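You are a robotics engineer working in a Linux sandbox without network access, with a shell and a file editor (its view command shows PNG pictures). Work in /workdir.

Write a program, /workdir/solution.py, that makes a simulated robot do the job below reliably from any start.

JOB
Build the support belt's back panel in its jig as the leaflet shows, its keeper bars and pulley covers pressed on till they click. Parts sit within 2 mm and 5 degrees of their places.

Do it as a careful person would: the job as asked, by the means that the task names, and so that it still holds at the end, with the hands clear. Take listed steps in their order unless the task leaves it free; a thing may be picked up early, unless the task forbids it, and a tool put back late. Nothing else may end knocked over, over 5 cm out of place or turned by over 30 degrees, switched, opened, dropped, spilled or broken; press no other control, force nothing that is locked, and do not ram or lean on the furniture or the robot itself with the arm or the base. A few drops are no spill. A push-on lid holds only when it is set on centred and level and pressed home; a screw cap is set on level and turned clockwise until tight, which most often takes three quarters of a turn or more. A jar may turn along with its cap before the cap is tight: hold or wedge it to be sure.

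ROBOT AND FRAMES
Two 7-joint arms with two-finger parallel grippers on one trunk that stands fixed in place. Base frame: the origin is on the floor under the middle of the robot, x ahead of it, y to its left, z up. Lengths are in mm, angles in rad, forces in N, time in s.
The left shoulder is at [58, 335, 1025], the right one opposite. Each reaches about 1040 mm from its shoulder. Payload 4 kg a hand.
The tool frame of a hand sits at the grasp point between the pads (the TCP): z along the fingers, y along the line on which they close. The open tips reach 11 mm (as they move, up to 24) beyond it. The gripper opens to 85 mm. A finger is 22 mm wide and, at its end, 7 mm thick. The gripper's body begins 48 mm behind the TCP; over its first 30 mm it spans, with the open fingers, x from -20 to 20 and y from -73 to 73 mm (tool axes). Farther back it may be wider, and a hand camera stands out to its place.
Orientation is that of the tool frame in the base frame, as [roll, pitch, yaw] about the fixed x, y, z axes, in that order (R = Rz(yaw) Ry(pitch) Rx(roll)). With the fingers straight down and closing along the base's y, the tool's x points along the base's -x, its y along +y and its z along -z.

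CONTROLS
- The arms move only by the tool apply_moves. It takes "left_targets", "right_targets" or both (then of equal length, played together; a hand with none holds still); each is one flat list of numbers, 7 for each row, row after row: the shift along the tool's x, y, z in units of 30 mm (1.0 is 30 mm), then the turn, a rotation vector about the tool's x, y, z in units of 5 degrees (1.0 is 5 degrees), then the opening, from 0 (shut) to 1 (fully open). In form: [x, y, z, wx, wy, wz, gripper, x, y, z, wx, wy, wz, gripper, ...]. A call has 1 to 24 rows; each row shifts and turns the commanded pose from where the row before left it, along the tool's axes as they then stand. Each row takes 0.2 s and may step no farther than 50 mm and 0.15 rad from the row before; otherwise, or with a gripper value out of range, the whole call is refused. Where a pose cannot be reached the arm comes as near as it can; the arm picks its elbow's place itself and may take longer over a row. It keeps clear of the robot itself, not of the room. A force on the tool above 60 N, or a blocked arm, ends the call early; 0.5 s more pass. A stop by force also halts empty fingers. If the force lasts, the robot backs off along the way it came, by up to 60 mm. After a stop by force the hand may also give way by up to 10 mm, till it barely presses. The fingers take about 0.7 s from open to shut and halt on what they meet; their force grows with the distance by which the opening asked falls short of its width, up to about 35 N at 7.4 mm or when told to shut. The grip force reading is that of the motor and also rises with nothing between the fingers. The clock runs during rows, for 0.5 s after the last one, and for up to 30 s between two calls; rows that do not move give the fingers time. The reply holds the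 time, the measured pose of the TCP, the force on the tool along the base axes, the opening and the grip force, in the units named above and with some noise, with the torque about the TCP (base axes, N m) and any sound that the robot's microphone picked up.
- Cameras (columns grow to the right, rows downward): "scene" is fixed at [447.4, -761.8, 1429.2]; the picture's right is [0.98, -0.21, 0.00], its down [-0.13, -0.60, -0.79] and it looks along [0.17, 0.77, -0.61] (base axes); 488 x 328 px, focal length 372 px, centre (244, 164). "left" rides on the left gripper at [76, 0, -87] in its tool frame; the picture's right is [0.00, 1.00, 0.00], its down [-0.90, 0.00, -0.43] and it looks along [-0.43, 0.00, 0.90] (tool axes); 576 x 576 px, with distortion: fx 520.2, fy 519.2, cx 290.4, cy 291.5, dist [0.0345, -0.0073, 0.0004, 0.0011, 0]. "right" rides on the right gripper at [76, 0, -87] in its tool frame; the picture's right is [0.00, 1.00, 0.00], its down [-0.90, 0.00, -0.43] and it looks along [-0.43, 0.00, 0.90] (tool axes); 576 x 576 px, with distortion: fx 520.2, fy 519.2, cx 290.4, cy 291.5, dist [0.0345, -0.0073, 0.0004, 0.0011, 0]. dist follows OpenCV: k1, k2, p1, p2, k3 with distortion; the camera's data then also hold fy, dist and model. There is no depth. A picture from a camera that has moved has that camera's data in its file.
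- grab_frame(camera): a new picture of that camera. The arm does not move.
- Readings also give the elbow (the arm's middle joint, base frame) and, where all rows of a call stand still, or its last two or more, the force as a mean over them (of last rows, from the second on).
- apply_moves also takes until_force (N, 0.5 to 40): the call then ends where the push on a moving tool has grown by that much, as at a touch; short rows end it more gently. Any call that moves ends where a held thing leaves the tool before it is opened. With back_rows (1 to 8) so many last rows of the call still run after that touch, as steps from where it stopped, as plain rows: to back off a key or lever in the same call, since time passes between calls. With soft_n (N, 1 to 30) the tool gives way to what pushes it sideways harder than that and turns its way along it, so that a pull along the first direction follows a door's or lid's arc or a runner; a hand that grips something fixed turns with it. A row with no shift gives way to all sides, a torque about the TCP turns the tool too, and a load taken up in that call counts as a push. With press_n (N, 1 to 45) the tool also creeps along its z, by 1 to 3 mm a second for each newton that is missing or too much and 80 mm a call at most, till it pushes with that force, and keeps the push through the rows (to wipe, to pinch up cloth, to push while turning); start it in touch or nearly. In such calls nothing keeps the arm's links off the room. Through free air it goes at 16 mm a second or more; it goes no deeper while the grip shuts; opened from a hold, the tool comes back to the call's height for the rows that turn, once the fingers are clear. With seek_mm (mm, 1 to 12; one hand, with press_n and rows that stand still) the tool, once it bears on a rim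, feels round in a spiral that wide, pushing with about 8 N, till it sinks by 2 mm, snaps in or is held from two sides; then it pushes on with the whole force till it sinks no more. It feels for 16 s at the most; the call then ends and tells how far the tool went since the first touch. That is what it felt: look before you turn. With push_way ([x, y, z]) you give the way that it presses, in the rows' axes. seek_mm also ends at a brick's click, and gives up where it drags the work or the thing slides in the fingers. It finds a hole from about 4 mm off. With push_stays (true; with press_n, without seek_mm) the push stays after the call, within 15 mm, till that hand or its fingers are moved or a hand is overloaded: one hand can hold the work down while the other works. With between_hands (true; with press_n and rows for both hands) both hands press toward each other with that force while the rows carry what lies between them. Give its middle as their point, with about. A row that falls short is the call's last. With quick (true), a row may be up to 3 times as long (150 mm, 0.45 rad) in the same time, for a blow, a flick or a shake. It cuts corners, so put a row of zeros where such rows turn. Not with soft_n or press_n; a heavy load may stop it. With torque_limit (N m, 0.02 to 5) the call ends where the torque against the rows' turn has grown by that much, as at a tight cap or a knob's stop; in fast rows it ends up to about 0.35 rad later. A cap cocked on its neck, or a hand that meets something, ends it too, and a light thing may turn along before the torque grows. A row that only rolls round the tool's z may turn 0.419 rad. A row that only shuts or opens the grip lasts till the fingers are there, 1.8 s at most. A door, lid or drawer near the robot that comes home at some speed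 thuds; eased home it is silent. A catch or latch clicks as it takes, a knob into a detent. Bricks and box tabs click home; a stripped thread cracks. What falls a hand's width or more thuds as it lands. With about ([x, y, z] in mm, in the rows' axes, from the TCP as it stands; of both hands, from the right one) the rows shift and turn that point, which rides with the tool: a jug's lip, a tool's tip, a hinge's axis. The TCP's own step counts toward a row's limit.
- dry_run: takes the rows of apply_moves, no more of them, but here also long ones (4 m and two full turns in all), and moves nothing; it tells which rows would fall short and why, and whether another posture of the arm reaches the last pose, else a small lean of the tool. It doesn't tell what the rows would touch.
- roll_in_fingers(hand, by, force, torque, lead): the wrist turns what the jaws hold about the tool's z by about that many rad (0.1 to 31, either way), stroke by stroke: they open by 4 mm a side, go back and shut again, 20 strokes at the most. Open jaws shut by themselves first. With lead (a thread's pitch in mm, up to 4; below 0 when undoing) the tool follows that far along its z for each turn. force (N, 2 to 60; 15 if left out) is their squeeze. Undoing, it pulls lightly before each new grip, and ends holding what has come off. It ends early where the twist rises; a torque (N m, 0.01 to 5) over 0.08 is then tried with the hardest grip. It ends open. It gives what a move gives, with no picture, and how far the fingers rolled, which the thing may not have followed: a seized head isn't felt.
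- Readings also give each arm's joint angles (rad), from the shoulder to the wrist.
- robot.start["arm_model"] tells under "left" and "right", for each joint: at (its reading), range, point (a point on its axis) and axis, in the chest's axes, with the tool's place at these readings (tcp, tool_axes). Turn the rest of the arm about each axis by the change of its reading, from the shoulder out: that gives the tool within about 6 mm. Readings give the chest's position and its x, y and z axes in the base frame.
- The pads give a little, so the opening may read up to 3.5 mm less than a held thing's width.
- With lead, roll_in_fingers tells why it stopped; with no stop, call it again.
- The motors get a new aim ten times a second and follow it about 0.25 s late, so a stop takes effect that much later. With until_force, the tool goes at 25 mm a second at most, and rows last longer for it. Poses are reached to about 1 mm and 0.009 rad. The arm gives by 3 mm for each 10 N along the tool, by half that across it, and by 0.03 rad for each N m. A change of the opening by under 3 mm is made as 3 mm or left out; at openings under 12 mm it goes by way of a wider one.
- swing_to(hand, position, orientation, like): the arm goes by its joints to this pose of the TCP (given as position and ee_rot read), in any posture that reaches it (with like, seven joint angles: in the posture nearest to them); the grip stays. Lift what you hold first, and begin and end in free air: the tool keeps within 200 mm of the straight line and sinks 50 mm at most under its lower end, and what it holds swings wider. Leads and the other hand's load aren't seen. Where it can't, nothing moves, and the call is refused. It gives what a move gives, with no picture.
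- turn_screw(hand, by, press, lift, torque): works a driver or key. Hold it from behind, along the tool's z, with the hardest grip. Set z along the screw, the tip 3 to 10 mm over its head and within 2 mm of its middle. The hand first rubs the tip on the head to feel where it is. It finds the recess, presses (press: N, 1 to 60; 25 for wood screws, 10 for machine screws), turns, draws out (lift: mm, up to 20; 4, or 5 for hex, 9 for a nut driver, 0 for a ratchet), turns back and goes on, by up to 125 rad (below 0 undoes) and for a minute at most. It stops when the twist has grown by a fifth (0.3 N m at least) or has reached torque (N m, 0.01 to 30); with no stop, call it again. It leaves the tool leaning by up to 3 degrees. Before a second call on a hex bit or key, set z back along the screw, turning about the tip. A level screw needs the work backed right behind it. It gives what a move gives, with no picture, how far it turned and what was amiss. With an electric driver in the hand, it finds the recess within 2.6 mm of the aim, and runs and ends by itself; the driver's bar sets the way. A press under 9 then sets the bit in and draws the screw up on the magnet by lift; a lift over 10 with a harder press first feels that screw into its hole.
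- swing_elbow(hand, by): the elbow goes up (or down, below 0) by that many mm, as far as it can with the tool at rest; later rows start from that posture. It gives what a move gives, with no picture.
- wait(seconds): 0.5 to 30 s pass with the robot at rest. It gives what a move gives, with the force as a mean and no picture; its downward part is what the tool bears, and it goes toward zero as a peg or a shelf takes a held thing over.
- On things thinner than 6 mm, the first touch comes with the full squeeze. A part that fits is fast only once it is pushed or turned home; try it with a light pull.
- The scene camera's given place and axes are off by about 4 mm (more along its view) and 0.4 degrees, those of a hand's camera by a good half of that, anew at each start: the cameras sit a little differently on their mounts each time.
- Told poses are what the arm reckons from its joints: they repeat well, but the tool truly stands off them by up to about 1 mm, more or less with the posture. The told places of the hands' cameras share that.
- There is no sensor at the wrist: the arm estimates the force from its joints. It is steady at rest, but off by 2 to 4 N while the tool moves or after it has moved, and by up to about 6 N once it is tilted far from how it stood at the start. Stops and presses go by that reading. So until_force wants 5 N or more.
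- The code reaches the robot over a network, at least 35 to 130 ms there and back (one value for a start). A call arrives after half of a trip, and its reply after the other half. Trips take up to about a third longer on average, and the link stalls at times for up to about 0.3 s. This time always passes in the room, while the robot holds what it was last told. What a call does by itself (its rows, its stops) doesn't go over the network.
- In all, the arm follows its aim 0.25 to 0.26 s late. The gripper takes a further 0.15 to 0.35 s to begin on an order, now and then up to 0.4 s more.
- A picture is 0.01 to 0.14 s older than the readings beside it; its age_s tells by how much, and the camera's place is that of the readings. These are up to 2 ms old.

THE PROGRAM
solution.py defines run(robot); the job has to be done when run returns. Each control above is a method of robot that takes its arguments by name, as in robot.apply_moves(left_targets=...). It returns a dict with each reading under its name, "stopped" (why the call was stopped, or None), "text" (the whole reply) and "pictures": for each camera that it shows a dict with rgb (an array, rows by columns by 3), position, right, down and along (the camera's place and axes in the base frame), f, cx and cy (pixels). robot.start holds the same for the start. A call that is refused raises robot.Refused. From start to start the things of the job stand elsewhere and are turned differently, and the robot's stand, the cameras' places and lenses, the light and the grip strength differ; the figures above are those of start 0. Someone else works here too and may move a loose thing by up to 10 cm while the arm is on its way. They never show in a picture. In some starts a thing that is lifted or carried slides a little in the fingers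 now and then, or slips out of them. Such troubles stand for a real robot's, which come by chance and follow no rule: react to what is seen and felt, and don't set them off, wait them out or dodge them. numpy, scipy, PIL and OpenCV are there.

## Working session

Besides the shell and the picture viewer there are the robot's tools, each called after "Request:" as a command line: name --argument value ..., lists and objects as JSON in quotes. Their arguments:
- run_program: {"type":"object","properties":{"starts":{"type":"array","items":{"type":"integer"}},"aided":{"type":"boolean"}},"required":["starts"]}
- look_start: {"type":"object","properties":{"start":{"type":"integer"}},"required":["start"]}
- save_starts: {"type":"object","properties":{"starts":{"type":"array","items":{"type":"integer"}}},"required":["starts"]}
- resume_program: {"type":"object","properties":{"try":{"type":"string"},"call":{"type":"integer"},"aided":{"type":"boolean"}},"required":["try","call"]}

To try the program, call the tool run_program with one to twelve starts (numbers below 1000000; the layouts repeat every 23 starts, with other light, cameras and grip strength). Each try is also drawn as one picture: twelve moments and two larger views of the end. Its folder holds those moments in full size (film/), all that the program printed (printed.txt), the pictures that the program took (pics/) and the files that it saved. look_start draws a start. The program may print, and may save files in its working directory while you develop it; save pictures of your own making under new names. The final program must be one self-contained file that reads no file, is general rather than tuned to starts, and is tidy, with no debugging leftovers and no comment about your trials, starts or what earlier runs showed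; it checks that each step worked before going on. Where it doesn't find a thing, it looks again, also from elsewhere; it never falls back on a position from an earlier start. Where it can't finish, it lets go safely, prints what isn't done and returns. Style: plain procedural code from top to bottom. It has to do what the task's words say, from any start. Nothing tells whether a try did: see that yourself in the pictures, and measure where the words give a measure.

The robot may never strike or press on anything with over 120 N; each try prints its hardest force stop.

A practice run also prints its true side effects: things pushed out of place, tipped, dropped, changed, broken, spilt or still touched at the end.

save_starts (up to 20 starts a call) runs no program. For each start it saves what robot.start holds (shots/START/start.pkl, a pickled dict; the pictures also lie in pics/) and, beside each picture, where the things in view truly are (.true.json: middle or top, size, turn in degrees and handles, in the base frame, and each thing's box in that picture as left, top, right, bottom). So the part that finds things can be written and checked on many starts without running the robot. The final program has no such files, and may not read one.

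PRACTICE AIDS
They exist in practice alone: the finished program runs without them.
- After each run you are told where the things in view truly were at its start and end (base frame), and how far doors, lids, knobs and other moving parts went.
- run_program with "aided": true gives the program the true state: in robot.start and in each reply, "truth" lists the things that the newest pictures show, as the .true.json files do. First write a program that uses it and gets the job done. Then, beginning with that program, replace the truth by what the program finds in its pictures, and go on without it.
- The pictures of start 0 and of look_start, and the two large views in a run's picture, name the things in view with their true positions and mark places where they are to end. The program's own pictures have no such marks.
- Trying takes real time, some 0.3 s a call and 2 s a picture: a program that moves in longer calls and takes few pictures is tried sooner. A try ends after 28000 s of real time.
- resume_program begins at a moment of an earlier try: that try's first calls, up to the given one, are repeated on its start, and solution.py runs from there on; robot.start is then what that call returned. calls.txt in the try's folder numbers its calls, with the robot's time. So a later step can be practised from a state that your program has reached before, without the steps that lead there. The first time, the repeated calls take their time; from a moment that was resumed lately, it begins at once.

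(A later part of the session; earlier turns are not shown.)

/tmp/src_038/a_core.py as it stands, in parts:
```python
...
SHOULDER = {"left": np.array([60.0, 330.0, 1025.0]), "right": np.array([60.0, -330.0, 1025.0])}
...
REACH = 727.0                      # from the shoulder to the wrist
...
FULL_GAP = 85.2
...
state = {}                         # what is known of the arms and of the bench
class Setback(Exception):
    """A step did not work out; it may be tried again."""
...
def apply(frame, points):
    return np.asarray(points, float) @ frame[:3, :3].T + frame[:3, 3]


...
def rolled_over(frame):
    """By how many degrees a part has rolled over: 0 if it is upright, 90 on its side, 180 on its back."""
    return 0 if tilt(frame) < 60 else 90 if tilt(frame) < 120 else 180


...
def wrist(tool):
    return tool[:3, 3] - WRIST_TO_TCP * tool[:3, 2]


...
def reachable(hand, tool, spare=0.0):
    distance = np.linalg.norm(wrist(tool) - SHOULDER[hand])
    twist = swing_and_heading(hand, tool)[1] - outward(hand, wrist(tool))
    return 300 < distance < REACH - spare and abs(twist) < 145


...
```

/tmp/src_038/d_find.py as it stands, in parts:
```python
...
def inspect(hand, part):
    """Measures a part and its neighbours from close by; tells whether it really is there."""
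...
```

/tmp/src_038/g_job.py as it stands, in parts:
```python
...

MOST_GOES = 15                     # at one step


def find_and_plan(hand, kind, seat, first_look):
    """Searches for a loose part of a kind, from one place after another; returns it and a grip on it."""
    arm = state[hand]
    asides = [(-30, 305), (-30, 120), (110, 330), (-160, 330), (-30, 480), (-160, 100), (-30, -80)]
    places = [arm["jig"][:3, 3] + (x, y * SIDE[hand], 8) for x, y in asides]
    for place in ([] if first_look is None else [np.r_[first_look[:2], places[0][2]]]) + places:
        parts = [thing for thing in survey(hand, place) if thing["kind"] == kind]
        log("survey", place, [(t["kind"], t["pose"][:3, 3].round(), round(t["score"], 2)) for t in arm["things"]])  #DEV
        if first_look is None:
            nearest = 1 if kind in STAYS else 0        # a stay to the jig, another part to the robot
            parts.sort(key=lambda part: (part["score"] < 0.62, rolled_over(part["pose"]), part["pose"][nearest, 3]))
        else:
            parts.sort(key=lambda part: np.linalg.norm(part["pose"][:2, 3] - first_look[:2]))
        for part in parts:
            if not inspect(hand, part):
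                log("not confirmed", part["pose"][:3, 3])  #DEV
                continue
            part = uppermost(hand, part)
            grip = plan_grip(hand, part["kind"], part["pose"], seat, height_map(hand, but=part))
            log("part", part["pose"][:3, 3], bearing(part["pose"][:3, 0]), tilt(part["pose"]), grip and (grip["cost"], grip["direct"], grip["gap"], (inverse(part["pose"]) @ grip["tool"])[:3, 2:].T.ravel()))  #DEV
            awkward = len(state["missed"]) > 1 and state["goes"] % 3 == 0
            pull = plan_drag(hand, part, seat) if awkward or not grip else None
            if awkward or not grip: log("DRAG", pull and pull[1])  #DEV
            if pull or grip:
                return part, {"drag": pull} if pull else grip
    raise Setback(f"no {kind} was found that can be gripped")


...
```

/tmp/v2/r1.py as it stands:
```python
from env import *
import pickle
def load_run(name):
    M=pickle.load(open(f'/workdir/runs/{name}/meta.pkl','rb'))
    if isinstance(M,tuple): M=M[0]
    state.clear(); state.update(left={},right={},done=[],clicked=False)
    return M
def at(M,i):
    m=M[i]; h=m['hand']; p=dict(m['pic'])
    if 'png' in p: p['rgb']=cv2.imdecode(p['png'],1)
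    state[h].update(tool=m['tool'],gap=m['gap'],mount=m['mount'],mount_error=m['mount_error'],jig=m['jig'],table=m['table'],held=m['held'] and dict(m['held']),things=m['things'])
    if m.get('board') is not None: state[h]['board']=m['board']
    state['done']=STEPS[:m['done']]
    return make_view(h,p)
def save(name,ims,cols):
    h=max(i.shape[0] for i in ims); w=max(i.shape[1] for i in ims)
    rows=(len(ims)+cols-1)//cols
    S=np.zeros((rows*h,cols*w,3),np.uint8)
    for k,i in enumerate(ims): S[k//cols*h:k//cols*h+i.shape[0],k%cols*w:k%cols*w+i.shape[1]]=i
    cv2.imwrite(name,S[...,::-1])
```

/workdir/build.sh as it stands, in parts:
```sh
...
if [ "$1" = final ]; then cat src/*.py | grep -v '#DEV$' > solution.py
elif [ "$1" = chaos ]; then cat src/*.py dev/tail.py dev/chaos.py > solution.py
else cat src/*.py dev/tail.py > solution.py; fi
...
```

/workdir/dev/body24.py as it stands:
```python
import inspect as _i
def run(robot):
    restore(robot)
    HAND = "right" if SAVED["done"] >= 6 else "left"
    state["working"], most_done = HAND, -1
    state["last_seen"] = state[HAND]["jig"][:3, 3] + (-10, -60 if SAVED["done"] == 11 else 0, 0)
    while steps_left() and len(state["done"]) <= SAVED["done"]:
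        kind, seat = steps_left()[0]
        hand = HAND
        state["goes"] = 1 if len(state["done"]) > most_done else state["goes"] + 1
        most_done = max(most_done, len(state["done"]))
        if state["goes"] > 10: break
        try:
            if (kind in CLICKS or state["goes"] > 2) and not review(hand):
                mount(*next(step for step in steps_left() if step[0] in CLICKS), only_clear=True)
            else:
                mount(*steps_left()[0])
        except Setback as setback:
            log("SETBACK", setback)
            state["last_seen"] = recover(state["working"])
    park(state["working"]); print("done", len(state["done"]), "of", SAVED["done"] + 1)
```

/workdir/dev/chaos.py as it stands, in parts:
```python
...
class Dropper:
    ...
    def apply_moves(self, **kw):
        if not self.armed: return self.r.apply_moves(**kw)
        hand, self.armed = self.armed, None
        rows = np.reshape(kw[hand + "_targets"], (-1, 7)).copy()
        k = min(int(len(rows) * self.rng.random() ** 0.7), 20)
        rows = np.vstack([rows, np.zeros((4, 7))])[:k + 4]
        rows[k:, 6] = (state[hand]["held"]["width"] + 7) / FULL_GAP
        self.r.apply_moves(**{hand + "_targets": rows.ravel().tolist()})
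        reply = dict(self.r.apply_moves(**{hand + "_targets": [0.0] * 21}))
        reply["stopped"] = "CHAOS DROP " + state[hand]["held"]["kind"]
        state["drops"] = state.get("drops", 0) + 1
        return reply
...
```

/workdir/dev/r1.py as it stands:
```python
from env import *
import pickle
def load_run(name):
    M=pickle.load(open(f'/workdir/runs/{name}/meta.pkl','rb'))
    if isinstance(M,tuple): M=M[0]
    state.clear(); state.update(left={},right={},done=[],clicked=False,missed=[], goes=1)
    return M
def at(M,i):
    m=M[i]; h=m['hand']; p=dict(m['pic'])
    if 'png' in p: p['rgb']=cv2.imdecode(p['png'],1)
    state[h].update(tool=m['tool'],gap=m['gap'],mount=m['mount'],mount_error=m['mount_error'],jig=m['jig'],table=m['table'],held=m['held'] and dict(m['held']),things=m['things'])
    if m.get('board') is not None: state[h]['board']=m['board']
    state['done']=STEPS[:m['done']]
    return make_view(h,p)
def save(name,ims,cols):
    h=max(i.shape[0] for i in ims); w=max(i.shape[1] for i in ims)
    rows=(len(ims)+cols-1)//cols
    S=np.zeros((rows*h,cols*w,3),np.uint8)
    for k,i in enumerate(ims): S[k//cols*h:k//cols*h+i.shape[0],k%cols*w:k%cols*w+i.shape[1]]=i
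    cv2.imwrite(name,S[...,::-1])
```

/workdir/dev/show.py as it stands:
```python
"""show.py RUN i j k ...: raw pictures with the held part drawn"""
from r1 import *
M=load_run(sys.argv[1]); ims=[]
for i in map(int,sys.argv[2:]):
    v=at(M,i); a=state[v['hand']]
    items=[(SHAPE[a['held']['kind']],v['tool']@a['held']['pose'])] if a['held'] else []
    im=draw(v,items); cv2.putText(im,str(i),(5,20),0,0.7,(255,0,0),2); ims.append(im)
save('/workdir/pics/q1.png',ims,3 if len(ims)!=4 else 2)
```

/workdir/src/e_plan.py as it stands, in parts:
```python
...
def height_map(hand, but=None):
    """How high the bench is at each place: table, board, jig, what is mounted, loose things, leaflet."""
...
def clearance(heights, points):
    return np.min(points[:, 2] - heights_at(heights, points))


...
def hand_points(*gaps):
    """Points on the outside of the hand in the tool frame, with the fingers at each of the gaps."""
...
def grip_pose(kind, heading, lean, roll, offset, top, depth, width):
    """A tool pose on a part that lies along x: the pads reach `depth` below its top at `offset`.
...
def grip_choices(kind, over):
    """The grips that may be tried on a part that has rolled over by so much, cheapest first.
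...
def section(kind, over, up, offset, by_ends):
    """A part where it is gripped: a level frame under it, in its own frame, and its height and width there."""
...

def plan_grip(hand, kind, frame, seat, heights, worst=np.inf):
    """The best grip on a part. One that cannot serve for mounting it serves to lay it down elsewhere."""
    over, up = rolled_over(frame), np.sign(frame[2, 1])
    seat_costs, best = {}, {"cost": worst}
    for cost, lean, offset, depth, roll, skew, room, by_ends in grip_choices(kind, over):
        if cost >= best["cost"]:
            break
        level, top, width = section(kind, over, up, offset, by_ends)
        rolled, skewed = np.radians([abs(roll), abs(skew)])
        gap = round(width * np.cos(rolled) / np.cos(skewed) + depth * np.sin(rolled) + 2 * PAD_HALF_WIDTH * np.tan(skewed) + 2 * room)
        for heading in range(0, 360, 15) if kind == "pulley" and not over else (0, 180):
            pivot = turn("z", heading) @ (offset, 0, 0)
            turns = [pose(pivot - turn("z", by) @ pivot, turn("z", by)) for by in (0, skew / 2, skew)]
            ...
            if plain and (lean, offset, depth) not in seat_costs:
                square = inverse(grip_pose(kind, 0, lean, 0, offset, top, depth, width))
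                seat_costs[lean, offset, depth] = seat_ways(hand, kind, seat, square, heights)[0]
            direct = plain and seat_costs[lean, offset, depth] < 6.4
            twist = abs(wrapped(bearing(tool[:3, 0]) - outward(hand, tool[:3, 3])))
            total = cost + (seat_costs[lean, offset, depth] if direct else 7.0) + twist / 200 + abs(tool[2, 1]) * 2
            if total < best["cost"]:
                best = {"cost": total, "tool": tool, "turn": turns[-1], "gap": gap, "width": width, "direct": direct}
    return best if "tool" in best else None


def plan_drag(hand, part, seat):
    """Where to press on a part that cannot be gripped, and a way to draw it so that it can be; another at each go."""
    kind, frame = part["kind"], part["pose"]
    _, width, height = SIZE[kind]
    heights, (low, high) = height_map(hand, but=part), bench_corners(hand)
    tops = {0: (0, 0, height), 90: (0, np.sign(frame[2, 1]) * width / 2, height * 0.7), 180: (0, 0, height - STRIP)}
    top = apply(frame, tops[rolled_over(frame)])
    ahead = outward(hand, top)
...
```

Request:
run_program --starts '[326,327,328,329,330,333,336,337]'

```text
start 326: the program ran to its end; ended at 938 s after 587 calls; force stops 0; side effects: none; picture: runs/039_start326/film.png
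truly, at the start (base frame, mm): wide stay middle [622.0, 351.0, 755.0], turned -90.0 degrees; wide stay middle [621.0, 243.0, 755.0], turned -90.0 degrees; narrow stay middle [621.0, 297.0, 755.0], turned -90.0 degrees; narrow stay middle [627.0, 209.0, 755.0], turned 86.0 degrees; lace pulley middle [678.0, -323.0, 752.0], turned 22.0 degrees; lace pulley middle [563.0, -312.0, 752.0], turned -34.0 degrees; lace pulley middle [708.0, -233.0, 752.0], turned -68.0 degrees; lace pulley middle [554.0, -383.0, 752.0], turned 67.0 degrees; keeper bar middle [761.0, 284.0, 752.0], turned 79.0 degrees; pulley cover middle [790.0, -280.0, 752.0], turned -143.0 degrees; keeper bar middle [840.0, 341.0, 744.0], turned -90.0 degrees; pulley cover middle [801.0, -379.0, 752.0], turned 87.0 degrees; stay board middle [676.0, 271.0, 744.0], turned -90.0 degrees; pulley board middle [691.0, -332.0, 744.0], turned -88.0 degrees; back shell middle [720.0, -45.0, 760.0], turned -90.0 degrees; panel jig middle [720.0, -45.0, 748.0], turned -90.0 degrees
truly, at the end (base frame, mm): wide stay middle [719.0, -27.0, 761.0], turned -90.0 degrees; wide stay middle [719.0, -64.0, 761.0], turned -90.0 degrees; narrow stay middle [719.0, 8.0, 761.0], turned -90.0 degrees; narrow stay middle [719.0, -100.0, 761.0], turned 90.0 degrees; keeper bar middle [788.0, -45.0, 763.0], turned -90.0 degrees; pulley cover middle [719.0, 63.0, 769.0], turned -90.0 degrees; keeper bar middle [650.0, -45.0, 763.0], turned -90.0 degrees; pulley cover middle [719.0, -153.0, 769.0], turned 90.0 degrees; pulley board middle [691.0, -332.0, 744.0], turned -88.0 degrees; stay board middle [676.0, 271.0, 744.0], turned -90.0 degrees
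Trying again: the wide stay is not between the fingers.
Trying again: the wide stay is not between the fingers.
Trying again: the wide stay is not between the fingers.
Trying again: the keeper bar is not between the fingers.
Trying again: the keeper bar is not between the fingers.
Trying again: the keeper bar is not between the fingers.
Trying again: the pulley is not between the fingers.
Trying again: the pulley is not between the fingers.
Trying again: the cover is not between the fingers.
Trying again: the cover is not between the fingers.
The back panel is built.

start 327: the program ran to its end; ended at 944 s after 608 calls; force stops 0; side effects: none; picture: runs/039_start327/film.png
truly, at the start (base frame, mm): wide stay middle [646.0, 451.0, 755.0], turned -89.0 degrees; wide stay middle [648.0, 344.0, 755.0], turned -89.0 degrees; narrow stay middle [647.0, 398.0, 755.0], turned -89.0 degrees; narrow stay middle [650.0, 292.0, 755.0], turned -89.0 degrees; lace pulley middle [646.0, -189.0, 752.0], turned -51.0 degrees; lace pulley middle [630.0, -235.0, 752.0], turned -168.0 degrees; lace pulley middle [676.0, -258.0, 752.0], turned -123.0 degrees; lace pulley middle [589.0, -273.0, 752.0], turned 60.0 degrees; keeper bar middle [768.0, 375.0, 752.0], turned -89.0 degrees; pulley cover middle [793.0, -188.0, 752.0], turned -107.0 degrees; keeper bar middle [820.0, 376.0, 752.0], turned -89.0 degrees; pulley cover middle [781.0, -282.0, 752.0], turned 9.0 degrees; stay board middle [703.0, 373.0, 744.0], turned -89.0 degrees; pulley board middle [693.0, -259.0, 744.0], turned -85.0 degrees
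truly, at the end (base frame, mm): wide stay middle [719.0, 74.0, 761.0], turned -90.0 degrees; wide stay middle [720.0, 36.0, 761.0], turned -90.0 degrees; narrow stay middle [719.0, 108.0, 761.0], turned -90.0 degrees; narrow stay middle [720.0, 1.0, 761.0], turned -90.0 degrees; lace pulley middle [742.0, -53.0, 759.0], turned -48.0 degrees; lace pulley middle [698.0, -53.0, 759.0], turned -12.0 degrees; keeper bar middle [789.0, 55.0, 763.0], turned 90.0 degrees; pulley cover middle [634.0, -210.0, 752.0], turned -90.0 degrees; keeper bar middle [651.0, 55.0, 763.0], turned 90.0 degrees; pulley cover middle [719.0, 163.0, 769.0], turned 90.0 degrees; stay board middle [703.0, 373.0, 744.0], turned -89.0 degrees; pulley board middle [693.0, -259.0, 744.0], turned -85.0 degrees
Trying again: the wide stay no longer lies where it did.
Trying again: the wide stay is not between the fingers.
Trying again: the narrow stay is not between the fingers.
The narrow stay does not sit right; taking it again.
Trying again: the keeper bar is not between the fingers.
Trying again: the keeper bar is not between the fingers.
Trying again: the pulley is not between the fingers.
Trying again: the pulley is not between the fingers.
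Trying again: the pulley is not between the fingers.
Trying again: the cover is not between the fingers.
Stopping: 1.0211267605633803 is not a number from 0 to 1.
Not mounted: cover.

start 328: the program ran to its end; ended at 1065 s after 681 calls; force stops 0; side effects: none; picture: runs/039_start328/film.png
truly, at the start (base frame, mm): wide stay middle [612.0, 300.0, 755.0], turned -80.0 degrees; wide stay middle [630.0, 193.0, 755.0], turned -80.0 degrees; narrow stay middle [621.0, 246.0, 755.0], turned -80.0 degrees; narrow stay middle [638.0, 142.0, 755.0], turned -80.0 degrees; lace pulley middle [594.0, -363.0, 752.0], turned -102.0 degrees; lace pulley middle [614.0, -308.0, 752.0], turned 144.0 degrees; lace pulley middle [780.0, -295.0, 752.0], turned 64.0 degrees; lace pulley middle [656.0, -278.0, 750.0], turned 162.0 degrees; keeper bar middle [743.0, 241.0, 752.0], turned -80.0 degrees; pulley cover middle [815.0, -432.0, 752.0], turned -155.0 degrees; keeper bar middle [790.0, 321.0, 752.0], turned 119.0 degrees; pulley cover middle [711.0, -401.0, 752.0], turned 93.0 degrees; stay board middle [679.0, 230.0, 744.0], turned -80.0 degrees
truly, at the end (base frame, mm): wide stay middle [720.0, -77.0, 761.0], turned -90.0 degrees; wide stay middle [719.0, -115.0, 761.0], turned -90.0 degrees; narrow stay middle [719.0, -42.0, 761.0], turned -90.0 degrees; narrow stay middle [720.0, -150.0, 761.0], turned -90.0 degrees; keeper bar middle [788.0, -96.0, 763.0], turned -90.0 degrees; pulley cover middle [719.0, -204.0, 769.0], turned -90.0 degrees; keeper bar middle [650.0, -96.0, 763.0], turned 90.0 degrees; pulley cover middle [719.0, 12.0, 769.0], turned 90.0 degrees; pulley board middle [696.0, -384.0, 744.0], turned -91.0 degrees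; stay board middle [679.0, 230.0, 744.0], turned -80.0 degrees
Trying again: the wide stay is not between the fingers.
Trying again: the wide stay is not between the fingers.
Trying again: the narrow stay is not between the fingers.
Trying again: the narrow stay is not between the fingers.
Trying again: the narrow stay is not between the fingers.
Trying again: the keeper bar is not between the fingers.
Trying again: the keeper bar is not between the fingers.
Trying again: the pulley is not between the fingers.
Trying again: the pulley is not between the fingers.
Trying again: the pulley is not between the fingers.
Trying again: the pulley is not between the fingers.
Trying again: the pulley is not between the fingers.
Trying again: the pulley is not between the fingers.
Trying again: the pulley is not between the fingers.
Trying again: the pulley is not between the fingers.
The back panel is built.

start 329: the program ran to its end; ended at 1147 s after 703 calls; force stops 0; side effects: none; picture: runs/039_start329/film.png
truly, at the start (base frame, mm): wide stay middle [632.0, 357.0, 755.0], turned -84.0 degrees; wide stay middle [644.0, 250.0, 755.0], turned -84.0 degrees; narrow stay middle [638.0, 304.0, 755.0], turned -84.0 degrees; narrow stay middle [649.0, 198.0, 755.0], turned -84.0 degrees; lace pulley middle [705.0, -233.0, 752.0], turned -79.0 degrees; lace pulley middle [563.0, -384.0, 752.0], turned 104.0 degrees; lace pulley middle [546.0, -249.0, 751.0], turned 101.0 degrees; lace pulley middle [715.0, -384.0, 752.0], turned -138.0 degrees; keeper bar middle [760.0, 291.0, 752.0], turned -84.0 degrees; pulley cover middle [810.0, -283.0, 752.0], turned -32.0 degrees; keeper bar middle [805.0, 333.0, 752.0], turned 107.0 degrees; pulley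 cover middle [638.0, -278.0, 752.0], turned -141.0 degrees; stay board middle [696.0, 284.0, 744.0], turned -84.0 degrees; pulley board middle [690.0, -330.0, 744.0], turned -90.0 degrees; back shell middle [720.0, -45.0, 760.0], turned -90.0 degrees; panel jig middle [720.0, -45.0, 748.0], turned -90.0 degrees
truly, at the end (base frame, mm): wide stay middle [720.0, -26.0, 761.0], turned -90.0 degrees; wide stay middle [719.0, -64.0, 761.0], turned -90.0 degrees; narrow stay middle [720.0, 9.0, 761.0], turned -90.0 degrees; narrow stay middle [719.0, -100.0, 761.0], turned -90.0 degrees; keeper bar middle [788.0, -45.0, 763.0], turned -90.0 degrees; pulley cover middle [719.0, -153.0, 769.0], turned -90.0 degrees; keeper bar middle [650.0, -45.0, 763.0], turned 90.0 degrees; pulley cover middle [720.0, 63.0, 769.0], turned -90.0 degrees; pulley board middle [690.0, -330.0, 744.0], turned -90.0 degrees; stay board middle [696.0, 284.0, 744.0], turned -84.0 degrees
Trying again: the wide stay is not between the fingers.
Trying again: the wide stay is not between the fingers.
Trying again: the keeper bar is not between the fingers.
Trying again: the keeper bar is not between the fingers.
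Trying again: the keeper bar is not between the fingers.
Trying again: the keeper bar is not between the fingers.
Trying again: the pulley is not between the fingers.
Trying again: the pulley is not between the fingers.
Trying again: the pulley is not between the fingers.
Trying again: the pulley is not between the fingers.
Trying again: the pulley is not between the fingers.
Trying again: the cover is not between the fingers.
The back panel is built.

start 330: the program ran to its end; ended at 882 s after 542 calls; force stops 0; side effects: none; picture: runs/039_start330/film.png
truly, at the start (base frame, mm): wide stay middle [632.0, 280.0, 755.0], turned -88.0 degrees; wide stay middle [636.0, 172.0, 755.0], turned -88.0 degrees; narrow stay middle [634.0, 226.0, 755.0], turned -88.0 degrees; narrow stay middle [638.0, 120.0, 755.0], turned -88.0 degrees; lace pulley middle [819.0, -362.0, 752.0], turned -13.0 degrees; lace pulley middle [692.0, -329.0, 752.0], turned 27.0 degrees; lace pulley middle [677.0, -431.0, 752.0], turned -88.0 degrees; lace pulley middle [602.0, -329.0, 752.0], turned 43.0 degrees; keeper bar middle [760.0, 180.0, 752.0], turned -75.0 degrees; pulley cover middle [747.0, -427.0, 752.0], turned 74.0 degrees; keeper bar middle [532.0, 231.0, 749.0], turned -88.0 degrees; pulley cover middle [546.0, -296.0, 750.0], turned -179.0 degrees; stay board middle [690.0, 202.0, 744.0], turned -88.0 degrees; back shell middle [720.0, -95.0, 760.0], turned -90.0 degrees; panel jig middle [720.0, -95.0, 748.0], turned -90.0 degrees; pulley board middle [695.0, -391.0, 744.0], turned -88.0 degrees
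truly, at the end (base frame, mm): wide stay middle [719.0, -77.0, 761.0], turned -90.0 degrees; wide stay middle [719.0, -115.0, 761.0], turned -90.0 degrees; narrow stay middle [719.0, -41.0, 761.0], turned -90.0 degrees; narrow stay middle [719.0, -150.0, 761.0], turned -90.0 degrees; keeper bar middle [650.0, -96.0, 763.0], turned -90.0 degrees; keeper bar middle [788.0, -96.0, 763.0], turned -90.0 degrees; pulley board middle [695.0, -391.0, 744.0], turned -88.0 degrees; stay board middle [690.0, 202.0, 744.0], turned -88.0 degrees
Trying again: the narrow stay is not between the fingers.
Trying again: the keeper bar is not between the fingers.
Trying again: the keeper bar is not between the fingers.
Trying again: the keeper bar is not between the fingers.
Trying again: the pulley is not between the fingers.
Trying again: the pulley is not between the fingers.
Trying again: the cover is not between the fingers.
Trying again: the cover is not between the fingers.
The back panel is built.

start 333: the program ran to its end; ended at 847 s after 524 calls; force stops 0; side effects: none; picture: runs/039_start333/film.png
truly, at the start (base frame, mm): wide stay middle [642.0, 446.0, 755.0], turned -92.0 degrees; wide stay middle [638.0, 338.0, 755.0], turned -92.0 degrees; narrow stay middle [640.0, 392.0, 755.0], turned -92.0 degrees; narrow stay middle [636.0, 286.0, 755.0], turned -92.0 degrees; lace pulley middle [620.0, -149.0, 752.0], turned 116.0 degrees; lace pulley middle [781.0, -136.0, 752.0], turned 152.0 degrees; lace pulley middle [781.0, -196.0, 752.0], turned 31.0 degrees; lace pulley middle [564.0, -121.0, 744.0], turned -95.0 degrees; keeper bar middle [770.0, 443.0, 752.0], turned -94.0 degrees; pulley cover middle [567.0, -280.0, 752.0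], turned -161.0 degrees; keeper bar middle [811.0, 359.0, 752.0], turned -92.0 degrees; pulley cover middle [762.0, -273.0, 752.0], turned 43.0 degrees; pulley board middle [661.0, -235.0, 744.0], turned -88.0 degrees; back shell middle [720.0, 55.0, 760.0], turned -90.0 degrees; panel jig middle [720.0, 55.0, 748.0], turned -90.0 degrees
truly, at the end (base frame, mm): wide stay middle [720.0, 74.0, 761.0], turned -90.0 degrees; wide stay middle [720.0, 36.0, 761.0], turned -90.0 degrees; narrow stay middle [720.0, 109.0, 761.0], turned -90.0 degrees; narrow stay middle [720.0, 0.0, 761.0], turned -90.0 degrees; keeper bar middle [789.0, 54.0, 763.0], turned 90.0 degrees; pulley cover middle [720.0, 163.0, 769.0], turned -90.0 degrees; keeper bar middle [651.0, 55.0, 763.0], turned 90.0 degrees; pulley cover middle [719.0, -53.0, 769.0], turned 90.0 degrees; stay board middle [694.0, 363.0, 744.0], turned -92.0 degrees; pulley board middle [661.0, -235.0, 744.0], turned -88.0 degrees
Trying again: the wide stay is not between the fingers.
Trying again: the narrow stay is not between the fingers.
Trying again: the narrow stay is not between the fingers.
Trying again: the keeper bar is not between the fingers.
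Trying again: the keeper bar is not between the fingers.
Trying again: the pulley is not between the fingers.
Trying again: the pulley is not between the fingers.
The back panel is built.

start 336: the program ran to its end; ended at 933 s after 607 calls; force stops 0; side effects: none; picture: runs/039_start336/film.png
truly, at the start (base frame, mm): wide stay middle [616.0, 307.0, 755.0], turned -87.0 degrees; wide stay middle [696.0, 95.0, 749.0], turned 91.0 degrees; narrow stay middle [619.0, 253.0, 755.0], turned -87.0 degrees; narrow stay middle [625.0, 147.0, 755.0], turned -87.0 degrees; lace pulley middle [625.0, -303.0, 752.0], turned 115.0 degrees; lace pulley middle [576.0, -258.0, 744.0], turned -90.0 degrees; lace pulley middle [552.0, -367.0, 752.0], turned -118.0 degrees; lace pulley middle [546.0, -314.0, 750.0], turned -23.0 degrees; keeper bar middle [741.0, 234.0, 752.0], turned -87.0 degrees; pulley cover middle [797.0, -309.0, 752.0], turned 179.0 degrees; keeper bar middle [814.0, 312.0, 752.0], turned 99.0 degrees; pulley cover middle [640.0, -410.0, 752.0], turned -96.0 degrees; pulley board middle [690.0, -380.0, 744.0], turned -90.0 degrees; back shell middle [720.0, -95.0, 760.0], turned -90.0 degrees; stay board middle [676.0, 230.0, 744.0], turned -87.0 degrees; panel jig middle [720.0, -95.0, 748.0], turned -90.0 degrees
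truly, at the end (base frame, mm): wide stay middle [720.0, -114.0, 761.0], turned -90.0 degrees; wide stay middle [720.0, -75.0, 761.0], turned -90.0 degrees; narrow stay middle [720.0, -41.0, 761.0], turned -90.0 degrees; narrow stay middle [719.0, -149.0, 761.0], turned -90.0 degrees; keeper bar middle [788.0, -95.0, 763.0], turned -90.0 degrees; pulley cover middle [719.0, -203.0, 769.0], turned 90.0 degrees; keeper bar middle [650.0, -95.0, 763.0], turned 90.0 degrees; pulley cover middle [719.0, 13.0, 769.0], turned -90.0 degrees; pulley board middle [690.0, -380.0, 744.0], turned -90.0 degrees; stay board middle [676.0, 230.0, 744.0], turned -87.0 degrees
Trying again: the wide stay is not between the fingers.
Trying again: the wide stay is not between the fingers.
Trying again: the wide stay is not between the fingers.
Trying again: the narrow stay is not between the fingers.
Trying again: the narrow stay is not between the fingers.
Trying again: the pulley is not between the fingers.
Trying again: the pulley is not between the fingers.
Trying again: the pulley is not between the fingers.
Trying again: the pulley is not between the fingers.
Trying again: the cover is not between the fingers.
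Trying again: the cover is not between the fingers.
The back panel is built.

start 337: the program ran to its end; ended at 4549 s after 857 calls; force stops 0; side effects: none; picture: runs/039_start337/film.png
truly, at the start (base frame, mm): wide stay middle [638.0, 297.0, 755.0], turned -90.0 degrees; wide stay middle [637.0, 189.0, 755.0], turned -90.0 degrees; narrow stay middle [638.0, 243.0, 755.0], turned -90.0 degrees; narrow stay middle [651.0, 117.0, 755.0], turned 82.0 degrees; lace pulley middle [683.0, -416.0, 752.0], turned 48.0 degrees; lace pulley middle [609.0, -416.0, 752.0], turned 99.0 degrees; lace pulley middle [708.0, -319.0, 752.0], turned -75.0 degrees; lace pulley middle [600.0, -325.0, 752.0], turned -132.0 degrees; keeper bar middle [757.0, 216.0, 752.0], turned -90.0 degrees; pulley cover middle [785.0, -332.0, 752.0], turned 142.0 degrees; keeper bar middle [792.0, 286.0, 752.0], turned -91.0 degrees; pulley cover middle [777.0, -434.0, 752.0], turned -83.0 degrees; back shell middle [720.0, -95.0, 760.0], turned -90.0 degrees; panel jig middle [720.0, -95.0, 748.0], turned -90.0 degrees; pulley board middle [698.0, -402.0, 744.0], turned -83.0 degrees; stay board middle [692.0, 216.0, 744.0], turned -90.0 degrees
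truly, at the end (base frame, mm): wide stay middle [720.0, -76.0, 761.0], turned -90.0 degrees; wide stay middle [719.0, -114.0, 761.0], turned -90.0 degrees; narrow stay middle [720.0, -42.0, 761.0], turned -90.0 degrees; narrow stay middle [720.0, -149.0, 761.0], turned 90.0 degrees; lace pulley middle [683.0, -416.0, 752.0], turned 48.0 degrees; lace pulley middle [609.0, -416.0, 752.0], turned 99.0 degrees; lace pulley middle [708.0, -319.0, 752.0], turned -75.0 degrees; lace pulley middle [600.0, -325.0, 752.0], turned -132.0 degrees; keeper bar middle [700.0, -9.0, 772.0], turned -105.0 degrees; pulley cover middle [785.0, -332.0, 752.0], turned 142.0 degrees; keeper bar middle [788.0, -96.0, 763.0], turned -90.0 degrees; pulley cover middle [777.0, -434.0, 752.0], turned -83.0 degrees; pulley board middle [698.0, -402.0, 744.0], turned -83.0 degrees; stay board middle [692.0, 216.0, 744.0], turned -90.0 degrees
Trying again: the wide stay is not between the fingers.
Trying again: the narrow stay is not between the fingers.
Trying again: the keeper bar is not between the fingers.
Trying again: no keeper bar was found that can be gripped.
Trying again: no keeper bar was found that can be gripped.
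Trying again: no keeper bar was found that can be gripped.
Trying again: no keeper bar was found that can be gripped.
Trying again: no keeper bar was found that can be gripped.
Trying again: no keeper bar was found that can be gripped.
Trying again: no keeper bar was found that can be gripped.
Trying again: no keeper bar was found that can be gripped.
Trying again: no keeper bar was found that can be gripped.
Trying again: no keeper bar was found that can be gripped.
Trying again: no keeper bar was found that can be gripped.
Trying again: no keeper bar was found that can be gripped.
Trying again: no keeper bar was found that can be gripped.
Trying again: no keeper bar was found that can be gripped.
Trying again: no keeper bar was found that can be gripped.
Stopping: a keeper bar could not be mounted.
Not mounted: keeper bar, pulley, pulley, pulley, pulley, cover, cover.
```

```bash
cd /workdir; tail -4 runs/039_start327/log.txt | cut -c1-200; echo; awk '/===== keeper/{c++} c>=2' runs/039_start337/log.txt | grep -v "review .* True.* 0.[789]" | cut -c1-200 | head -24; echo; grep -B8 -A6 "misfit narrow" runs/039_start327/log.txt | grep -v survey | cut -c1-170 | head -40
```

```text
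 922.7 #171 hover [-0.09 -0.21  0.14] [-0.15 -0.    0.09] 0.87
 927.3 #171 gripped 80.00 [-0.15  0.02  0.17] [-1.   1.6  1. ]
 929.1 #171 lay down [ 633.52 -210.62  748.68] 0.00
 931.3 #171 lay down [ 633.52 -210.62  748.68] 0.00

 453.2 #71 ===== keeper bar [-69.   0.  18.]
 456.5 #72 survey [689.44 209.43 747.59] ((keeper bar [702. -13. 749.] 0.76) (wide stay [ 721. -133.  749.] 0.60))
 465.7 #74 part [696.52  -8.55 769.05] 74.60 44.26 None
 465.7 #74 DRAG None
 498.3 #75 survey [689.44  24.43 747.59] ((keeper bar [701.  -8. 749.] 0.72))
 507.2 #77 part [696.28  -8.77 768.9 ] 74.54 44.27 None
 507.2 #77 DRAG None
 538.2 #78 survey [829.44 234.43 747.59] ((keeper bar [696.  -9. 769.] 0.72))
 545.9 #79 survey [559.44 234.43 747.59] ((keeper bar [705. -15. 747.] 0.71))
 555.2 #81 part [696.4   -8.61 769.01] 74.56 44.33 None
 555.2 #81 DRAG None
 588.7 #82 survey [689.44 384.43 747.59] ((keeper bar [696.  -9. 769.] 0.71))
 596.7 #83 survey [559.44   4.43 747.59] ((keeper bar [704.  -7. 747.] 0.74))
 605.9 #85 part [696.57  -8.64 769.47] 74.52 44.33 None
 605.9 #85 DRAG None
 638.8 #86 survey [ 689.44 -175.57  747.59] ((keeper bar [703.  -4. 749.] 0.74))
 648.3 #88 part [696.24  -8.27 769.28] 74.62 44.30 None
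 648.3 #88 DRAG None
 648.3 #88 SETBACK no keeper bar was found that can be gripped
 683.2 #89 survey [713.3   -0.9  747.59] ((keeper bar [700.  -7. 749.] 0.70))
 692.5 #91 part [696.46  -8.33 768.96] 74.49 44.34 None
 692.5 #91 DRAG None
 725.3 #92 survey [689.44 209.43 747.59] ((keeper bar [702. -13. 749.] 0.77))
 734.7 #94 part [696.46  -8.49 768.94] 74.54 44.31 None

 226.4 #40 part [650.   291.87 747.56] 1.40 0.00 (0.33 True 25 [ 0.42 -0.   -0.91 -3.88  0.   33.58])
 228.5 #41 hover [0.   0.11 0.04] [ 0.05 -0.03  0.05] 0.83
 233.1 #41 gripped 12.80 [-0.12 -0.08  0.36] [ 0.5  2.4 -0.3]
 238.4 #42 held [-0.12  0.3   0.  ] [ 0.   -0.    0.06] 0.96 loose z 0.8 pitch 0.8 
 238.4 #42 shell [720.05  54.98 739.82] -0.12 [-0.03  0.09  0.09]
 240.6 #43 held [ 0.13 -0.01  0.  ] [ 0. -0.  0.] 0.97 loose z 1.0 pitch 0.6 
 240.6 #43 shell [720.27  55.12 739.74] -0.14 [ 0.22  0.15 -0.08]
 242.6 #43 insert narrow stay 0 short -0.1 [0.12 0.05] [-0.8  1.2  0.4]
 249.0 #45 misfit narrow stay [-0.07  0.27  0.23] [0.09 0.46 0.66] 0.96
 249.0 #45 ===== narrow stay [ 0. 54. 14.]
 261.7 #48 part [647.12 397.83 747.56] 1.46 0.00 (0.29 True 25 [ 0.42 -0.   -0.91 -3.88  0.   33.58])
 264.2 #49 hover [0.07 0.09 0.  ] [-0.12 -0.03 -0.02] 0.81
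 268.8 #49 gripped 12.80 [0.39 0.08 0.46] [ 1.1  0.9 -0.3]
 276.7 #49   move left [716.6 109.2 823.7] off [-0.38  0.25 -0.04] CHAOS DROP narrow stay
--
 304.6 #55 insert narrow stay 0 short 1.8 [ 0.4  -0.15] [-0.5  1.7  3.7]
 305.7 #56 held [-0.24  0.   -0.  ] [0. 0. 0.] 0.97 loose z -2.6 pitch -1.9 
 305.7 #56 shell [719.74  54.91 739.95] -0.02 [-0.16  0.13  0.09]
 307.8 #56 insert narrow stay 1 short 1.7 [0.28 0.14] [-0.3  1.7  3.4]
 309.0 #57 held [ 0.13 -0.13 -2.5 ] [-0.21 -1.87  0.1 ] 0.97 loose z -2.5 pitch -1.9 SLID
 309.0 #57 shell [720.07  55.22 739.61] -0.01 [ 0.33  0.3  -0.34]
 311.3 #57   move left [718.3 108.4 791.4] off [ 0.29 -0.13  2.24] stopped in row 7 (left hand): the force on the tool changed by as much as was asked; the c
 311.3 #57 insert narrow stay 2 short 1.7 [ 0.32 -0.48] [0.7 0.9 1.9]
 317.8 #59 misfit narrow stay [1.32 0.16 2.34] [1.37 0.36 4.32] 0.95
 319.3 #60 review wide stay True [0.11 0.02] 0.90
 319.3 #60 review wide stay True [ 0.04 -0.03] 0.95
 319.3 #60 review narrow stay True [0.07 0.19] 0.94
 329.7 #63 part [721.81 108.72 756.3 ] 0.15 1.39 (0.35 True 25 [ 0.42 -0.   -0.91 -3.88  0.   33.58])
 331.4 #64 hover [-0.25  0.26 -0.01] [-0.14 -0.02 -0.01] 0.95
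--
 338.9 #65 shell [719.87  54.86 740.06] -0.04 [-0.4  -0.   -0.03]
 341.1 #66 held [ 0.13 -0.    0.  ] [ 0.   -0.   -0.01] 0.97 loose z 0.9 pitch -0.3 
 341.1 #66 shell [719.97  54.83 739.86] -0.05 [ 0.1  -0.03 -0.2 ]
 343.2 #66   move left [716.3 107.6 792.4] off [ 0.27 -0.95  5.13] stopped in row 6 (left hand): the force on the tool changed by as much as was asked; the c
 343.2 #66 insert narrow stay 0 short 4.6 [ 0.27 -0.95] [ 1.   1.9 -0.4]
 344.2 #67 held [-0.15 -0.02  0.  ] [-0.   -0.   -0.06] 0.96 loose z -0.5 pitch -1.8 
 344.2 #67 shell [719.71  54.72 740.1 ] -0.04 [-0.26 -0.11  0.25]
 346.2 #67 insert narrow stay 1 short -0.0 [-0.12 -0.15] [ 0.9 -0.1  0.1]
 353.1 #69 misfit narrow stay [-0.34 -0.24  0.08] [0.34 0.24 0.41] 0.95
 353.1 #69 ===== keeper bar [69.  0. 18.]
```

```bash
cd /workdir/dev; python3 show.py 039_start337 71 72 73; python3 -c "
import cv2
a=cv2.imread('../pics/q1.png');cv2.imwrite('../pics/q1.png',cv2.resize(a,None,fx=.9,fy=.9))"; awk '/===== keeper/{c++} c==1' ../runs/039_start337/log.txt | grep -v "review .* True.* 0.[789]" | cut -c1-220 | head -30
```

```text
 283.9 #52 ===== keeper bar [69.  0. 18.]
 288.7 #54 survey [689.98 209.62 747.88] ((keeper bar [758. 216. 748.] 0.89) (keeper bar [793. 286. 748.] 0.88) (wide stay [ 720. -133.  750.] 0.59))
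 297.1 #56 part [757.35 216.08 747.65] -90.39 0.00 (5.03 True 30 [  0.64  -0.    -0.77 -10.14   0.    27.04])
 302.5 #57 hover [ 0.07  0.15 -0.06] [-0.    0.05 -0.03] 0.94
 307.4 #57 gripped 17.90 [0.83 0.14 0.6 ] [-0.1 -0.7 -1.7]
 314.3 #57   move left [699.8 -37.1 817.6] off [-85.31  47.88  -0.92] CHAOS DROP keeper bar
 314.3 #57 SETBACK the keeper bar is not between the fingers
 323.1 #59 survey [699.8  -37.1  747.93] ((keeper bar [702.  -7. 750.] 0.73) (wide stay [ 721. -133.  749.] 0.60) (keeper bar [792. 286. 748.] 0.88))
 333.1 #61 part [696.49  -8.3  769.05] 74.73 44.05 None
 333.1 #61 DRAG None
 365.9 #62 survey [689.97 209.55 747.93] ((keeper bar [792. 285. 748.] 0.86) (keeper bar [701. -14. 749.] 0.76) (wide stay [ 721. -133.  749.] 0.60))
 376.2 #64 part [696.6   -8.3  768.99] 74.76 44.06 None
 376.2 #64 DRAG None
 411.2 #66 part [791.36 285.95 747.65] 88.97 0.00 (6.48 True 37 [-0.62 -0.17 -0.77  9.79  2.62 27.04])
 416.5 #67 hover [-0.39 -0.2   0.01] [ 0.   -0.01 -0.03] 0.95
 421.9 #67 gripped 17.90 [-0.2  0.1  1.2] [-1.9 -2.9  1.7]
 430.1 #68 held [-0.1  -0.23 -0.  ] [0.   0.   0.34] 0.94 loose z 0.2 pitch -0.4 
 430.1 #68 shell [719.72 -95.14 739.86] -0.04 [-0.25  0.31 -0.07]
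 432.1 #69 held [ 1.37 -0.01 -0.01] [-0.  -0.  -0.3] 0.93 loose z -1.4 pitch -0.4 
 432.1 #69 shell [719.6  -95.31 740.2 ] -0.01 [-0.12 -0.17  0.34]
 435.1 #69   move left [785.4 -85.7 790.2] off [0.93 0.57 3.34] 
 435.1 #69 insert keeper bar 0 short 2.8 [0.93 0.57] [ 1.1 -1.1  2.2]
 445.0 #69   move left [787.4 -94.7 794.9] off [ 0.87 -0.62  3.55] 
 445.0 #69 press from 1.6 False
 446.9 #69    heard: snap
 446.9 #69 pressed 0 22 [ 0.87 -0.02  0.05] [-1.  -0.6 19.4] True
 448.1 #69   move left [782.7 -91.7 795.7] off [ -4.7    2.4  -23.95] 
 453.2 #71 misfit keeper bar [ 0.33 -0.04  1.48] [0.34 0.13 1.79] 0.87
```

View /workdir/pics/q1.png

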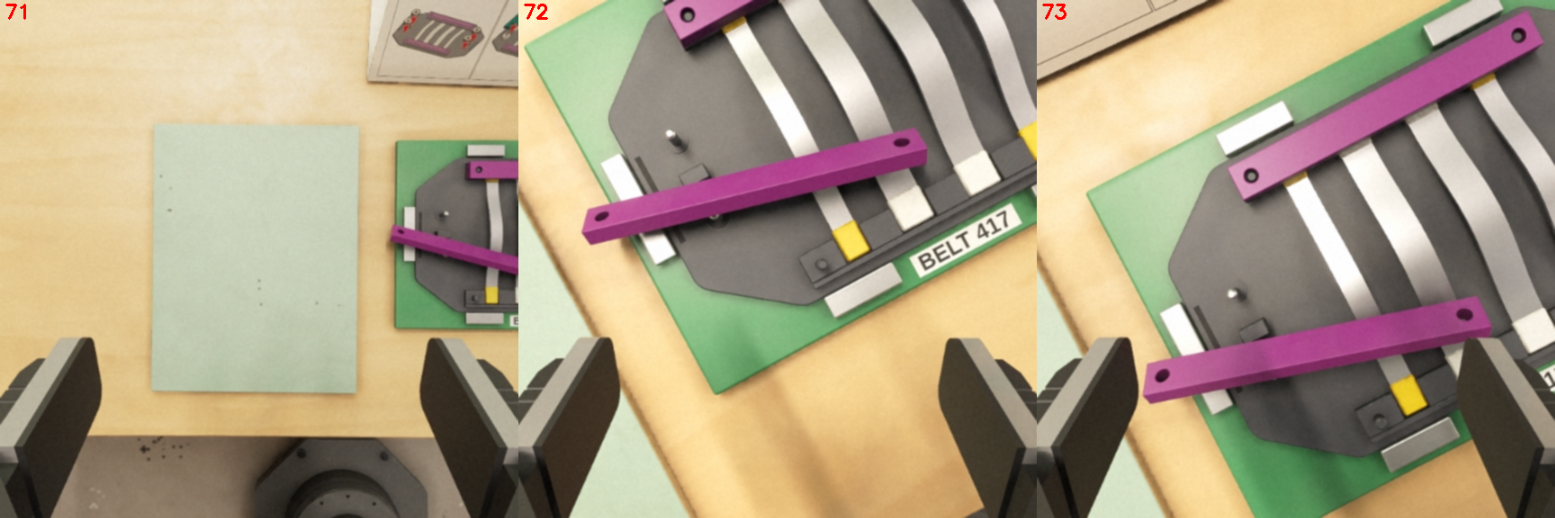

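```bash
cd /workdir/dev; cat > r14.py <<'E'
from r12 import *
import collections
M=load_run('039_start337'); vs=[at(M,72),at(M,73)]; h='left'; a=state[h]
Q=list(vs); env.look=lambda h:Q.pop(0)
part=[t for t in a['things'] if t['kind']=='keeper bar'][0]; inspect(h,part); f=part['pose']; print(f.round(2))
H=height_map(h,but=part); kind='keeper bar'; up=np.sign(f[2,1])
for over in (0,90):
    C=collections.Counter(); best=[]
    for cost,lean,offset,depth,roll,skew,room,be in grip_choices(kind,over):
        if skew or room!=4: continue
        level,top,width=section(kind,over,up,offset,be); r=np.radians(abs(roll))
        gap=round(width*np.cos(r)+depth*np.sin(r)+2*room)
        for heading in (0,180):
            tool=f@level@grip_pose(kind,heading,lean,roll,offset,top,depth,width)
            if tool[2,2]>-0.55: C['steep']+=1; continue
            if np.linalg.norm(wrist(tool)-SHOULDER[h])>REACH: C['reach']+=1; continue
            if not reachable(h,tool): C['twist']+=1; continue
            c=clearance(H,apply(tool,hand_points(width,gap))); C['clear' if c>1 else 'hit']+=1; best.append((round(cost,1) if c>1 else 99,-round(c,1),lean,offset,depth,roll,heading))
    print(over,C,sorted(best)[:4])
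E
python3 r14.py
```

```text
[[  0.26  -0.68   0.68 696.52]
 [  0.96   0.24  -0.13  -8.55]
 [ -0.07   0.69   0.72 769.05]
 [  0.     0.     0.     1.  ]]
0 Counter({'reach': 15606, 'steep': 10404}) []
90 Counter({'clear': 12903, 'steep': 10863, 'hit': 1763, 'reach': 403, 'twist': 78}) [(np.float64(1.0), np.float64(-9.9), 5, np.int64(0), 6, 0, 0), (np.float64(1.0), np.float64(-8.8), 5, np.int64(0), 6, 0, 180), (np.float64(1.3), np.float64(-10.5), 5, np.int64(-8), 6, 0, 0), (np.float64(1.3), np.float64(-9.4), 5, np.int64(8), 6, 0, 180)]
```

```bash
cd /workdir; python3 - <<'E'
def sub(f,a,b):
    s=open(f).read(); assert s.count(a)==1,(f,a,s.count(a)); open(f,'w').write(s.replace(a,b))
sub('src/e_plan.py','''def plan_grip(hand, kind, frame, seat, heights, worst=np.inf):
    """The best grip on a part. One that cannot serve for mounting it serves to lay it down elsewhere."""
    over, up = rolled_over(frame), np.sign(frame[2, 1])
    seat_costs, best = {}, {"cost": worst}
''','''def best_grip(hand, kind, frame, over, seat, heights, worst):
    """The best grip on a part that counts as rolled over by so much, or None if all cost more than `worst`."""
    up = np.sign(frame[2, 1])
    seat_costs, best = {}, {"cost": worst}
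''')
sub('src/e_plan.py','''    return best if "tool" in best else None

''','''    return best if "tool" in best else None


def plan_grip(hand, kind, frame, seat, heights, worst=np.inf):
    """A grip on a part. One that is not `direct` cannot serve for mounting it, but for laying it down elsewhere."""
    grip = best_grip(hand, kind, frame, rolled_over(frame), seat, heights, worst)
    half_on_side = kind != "pulley" and not rolled_over(frame) and abs(frame[2, 1]) > 0.45
    return best_grip(hand, kind, frame, 90, seat, heights, worst) if half_on_side and not grip else grip

''')
sub('src/g_job.py','''    raise Setback(f"no {kind} was found that can be gripped")''','''    state["goes"] += GOES_OF_A_SEARCH - 1
    raise Setback(f"no {kind} was found that can be gripped")''')
sub('src/g_job.py','''MOST_GOES = 15                     # at one step
''','''MOST_GOES = 15                     # at one step
GOES_OF_A_SEARCH = 4               # what a fruitless search of the whole bench counts for
''')
sub('dev/chaos.py','''(state[hand]["held"]["width"] + 7) / FULL_GAP''','''min((state[hand]["held"]["width"] + 7) / FULL_GAP, 1.0)''')
E
./build.sh; cd dev; python3 mk.py 039_start337 58 body24.py
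```

```text
1670 solution.py
call ['192', '323.2', 's', 'grab_frame']
```

Request:
resume_program --try "039_start337" --call 192

```text
start 337: the program ran to its end; ended at 438 s after 58 calls; force stops 0; side effects: none; picture: runs/040_start337/film.png
truly, at the start (base frame, mm): wide stay middle [638.0, 297.0, 755.0], turned -90.0 degrees; wide stay middle [637.0, 189.0, 755.0], turned -90.0 degrees; narrow stay middle [638.0, 243.0, 755.0], turned -90.0 degrees; narrow stay middle [651.0, 117.0, 755.0], turned 82.0 degrees; lace pulley middle [683.0, -416.0, 752.0], turned 48.0 degrees; lace pulley middle [609.0, -416.0, 752.0], turned 99.0 degrees; lace pulley middle [708.0, -319.0, 752.0], turned -75.0 degrees; lace pulley middle [600.0, -325.0, 752.0], turned -132.0 degrees; keeper bar middle [757.0, 216.0, 752.0], turned -90.0 degrees; pulley cover middle [785.0, -332.0, 752.0], turned 142.0 degrees; keeper bar middle [792.0, 286.0, 752.0], turned -91.0 degrees; pulley cover middle [777.0, -434.0, 752.0], turned -83.0 degrees; back shell middle [720.0, -95.0, 760.0], turned -90.0 degrees; panel jig middle [720.0, -95.0, 748.0], turned -90.0 degrees; pulley board middle [698.0, -402.0, 744.0], turned -83.0 degrees; stay board middle [692.0, 216.0, 744.0], turned -90.0 degrees
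truly, at the end (base frame, mm): wide stay middle [720.0, -76.0, 761.0], turned -90.0 degrees; wide stay middle [719.0, -114.0, 761.0], turned -90.0 degrees; narrow stay middle [720.0, -42.0, 761.0], turned -90.0 degrees; narrow stay middle [719.0, -149.0, 761.0], turned 90.0 degrees; lace pulley middle [683.0, -416.0, 752.0], turned 48.0 degrees; lace pulley middle [609.0, -416.0, 752.0], turned 99.0 degrees; lace pulley middle [708.0, -319.0, 752.0], turned -75.0 degrees; lace pulley middle [600.0, -325.0, 752.0], turned -132.0 degrees; keeper bar middle [788.0, -96.0, 763.0], turned -90.0 degrees; pulley cover middle [785.0, -332.0, 752.0], turned 142.0 degrees; keeper bar middle [791.0, 286.0, 752.0], turned -91.0 degrees; pulley cover middle [777.0, -434.0, 752.0], turned -83.0 degrees; pulley board middle [698.0, -402.0, 744.0], turned -83.0 degrees; stay board middle [692.0, 216.0, 744.0], turned -90.0 degrees
done 5 of 5
```

```bash
cd /workdir; d=$(ls -d runs/*_start337 | tail -1); echo $d; grep -v "survey\|review" $d/log.txt | cut -c1-170
```

```text
runs/040_start337
 337.2 #4 part [696.59  -8.44 769.16] 74.77 44.04 (8.84 False 21 [-0.09 -1.    0.    0.36 28.05  4.5 ])
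 355.6 #5 hover [-0.24 -1.65 -0.13] [ 0.41 -0.22  0.22] 0.52
 360.5 #5 gripped 9.40 [ 0.4  -0.37  0.04] [-2.1 -4.9 -0.1]
 362.1 #5 lay down [629.56 141.47 754.69] 44.62
 388.0 #9 part [629.51 139.36 747.65] -0.10 0.00 (4.71 True 30 [  0.64  -0.    -0.77 -10.14   0.    27.04])
 391.3 #10 hover [0.3  0.26 0.08] [-0.01 -0.06  0.05] 0.91
 396.0 #10 gripped 17.90 [-0.07 -0.35  0.  ] [-0.6 -1.6  0.8]
 402.6 #11 held [-1.28  0.26 -0.01] [-0.    0.   -0.04] 0.93 loose z -1.2 pitch 0.2 
 402.6 #11 shell [719.72 -94.99 739.98] -0.02 [-0.04  0.27  0.25]
 404.7 #12 held [ 0.01 -0.01 -0.01] [-0.    0.    0.02] 0.93 loose z -1.0 pitch 0.3 
 404.7 #12 shell [719.34 -95.36 740.13] 0.02 [-0.38 -0.36  0.15]
 407.5 #12   move left [784.5 -85.8 791.1] off [0.14 0.57 5.5 ] stopped in row 9 (left hand): the force on the tool changed by as much as was asked; the c
 407.5 #12 insert keeper bar 0 short 5.0 [0.14 0.57] [-0.9 -1.7  2.6]
 417.6 #12   move left [787.  -93.9 795. ] off [0.73 0.2  3.72] stopped in row 6 (left hand): the force on the tool changed by as much as was asked; the c
 417.6 #12 press from 1.7 False
 419.4 #12    heard: snap
 419.4 #12 pressed 0 22 [0.03 0.6  0.22] [-0.3 -1.5 20.3] True
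 420.8 #12   move left [782.1 -91.4 799.7] off [ -4.2    2.1  -19.95] 
 425.7 #14 misfit keeper bar [ 0.41 -0.02  1.65] [0.42 0.11 1.9 ] 0.85
 429.8 #14 UNWIND [ 0.65  0.68  1.58  1.92 -1.15  1.15  1.3 ]
 431.6 #14   hop [ 0.43  0.56  1.22  1.92 -0.94  1.    1.13] [512.1 459.6 934.8]
 433.0 #14   hop [ 0.28  0.51  0.98  1.92 -0.81  0.93  1.01] [496.  460.3 913.2]
 434.7 #14   hop [ 0.05  0.42  0.62  1.9  -0.61  0.82  0.83] [496.5 459.1 915. ]
 436.2 #14   hop [-0.11  0.34  0.35  1.9  -0.44  0.71  0.69] [511.9 456.7 936.6]
 437.8 #14   hop [-0.3   0.25  0.05  1.9  -0.28  0.6   0.55] [536.6 451.1 979.8]
```

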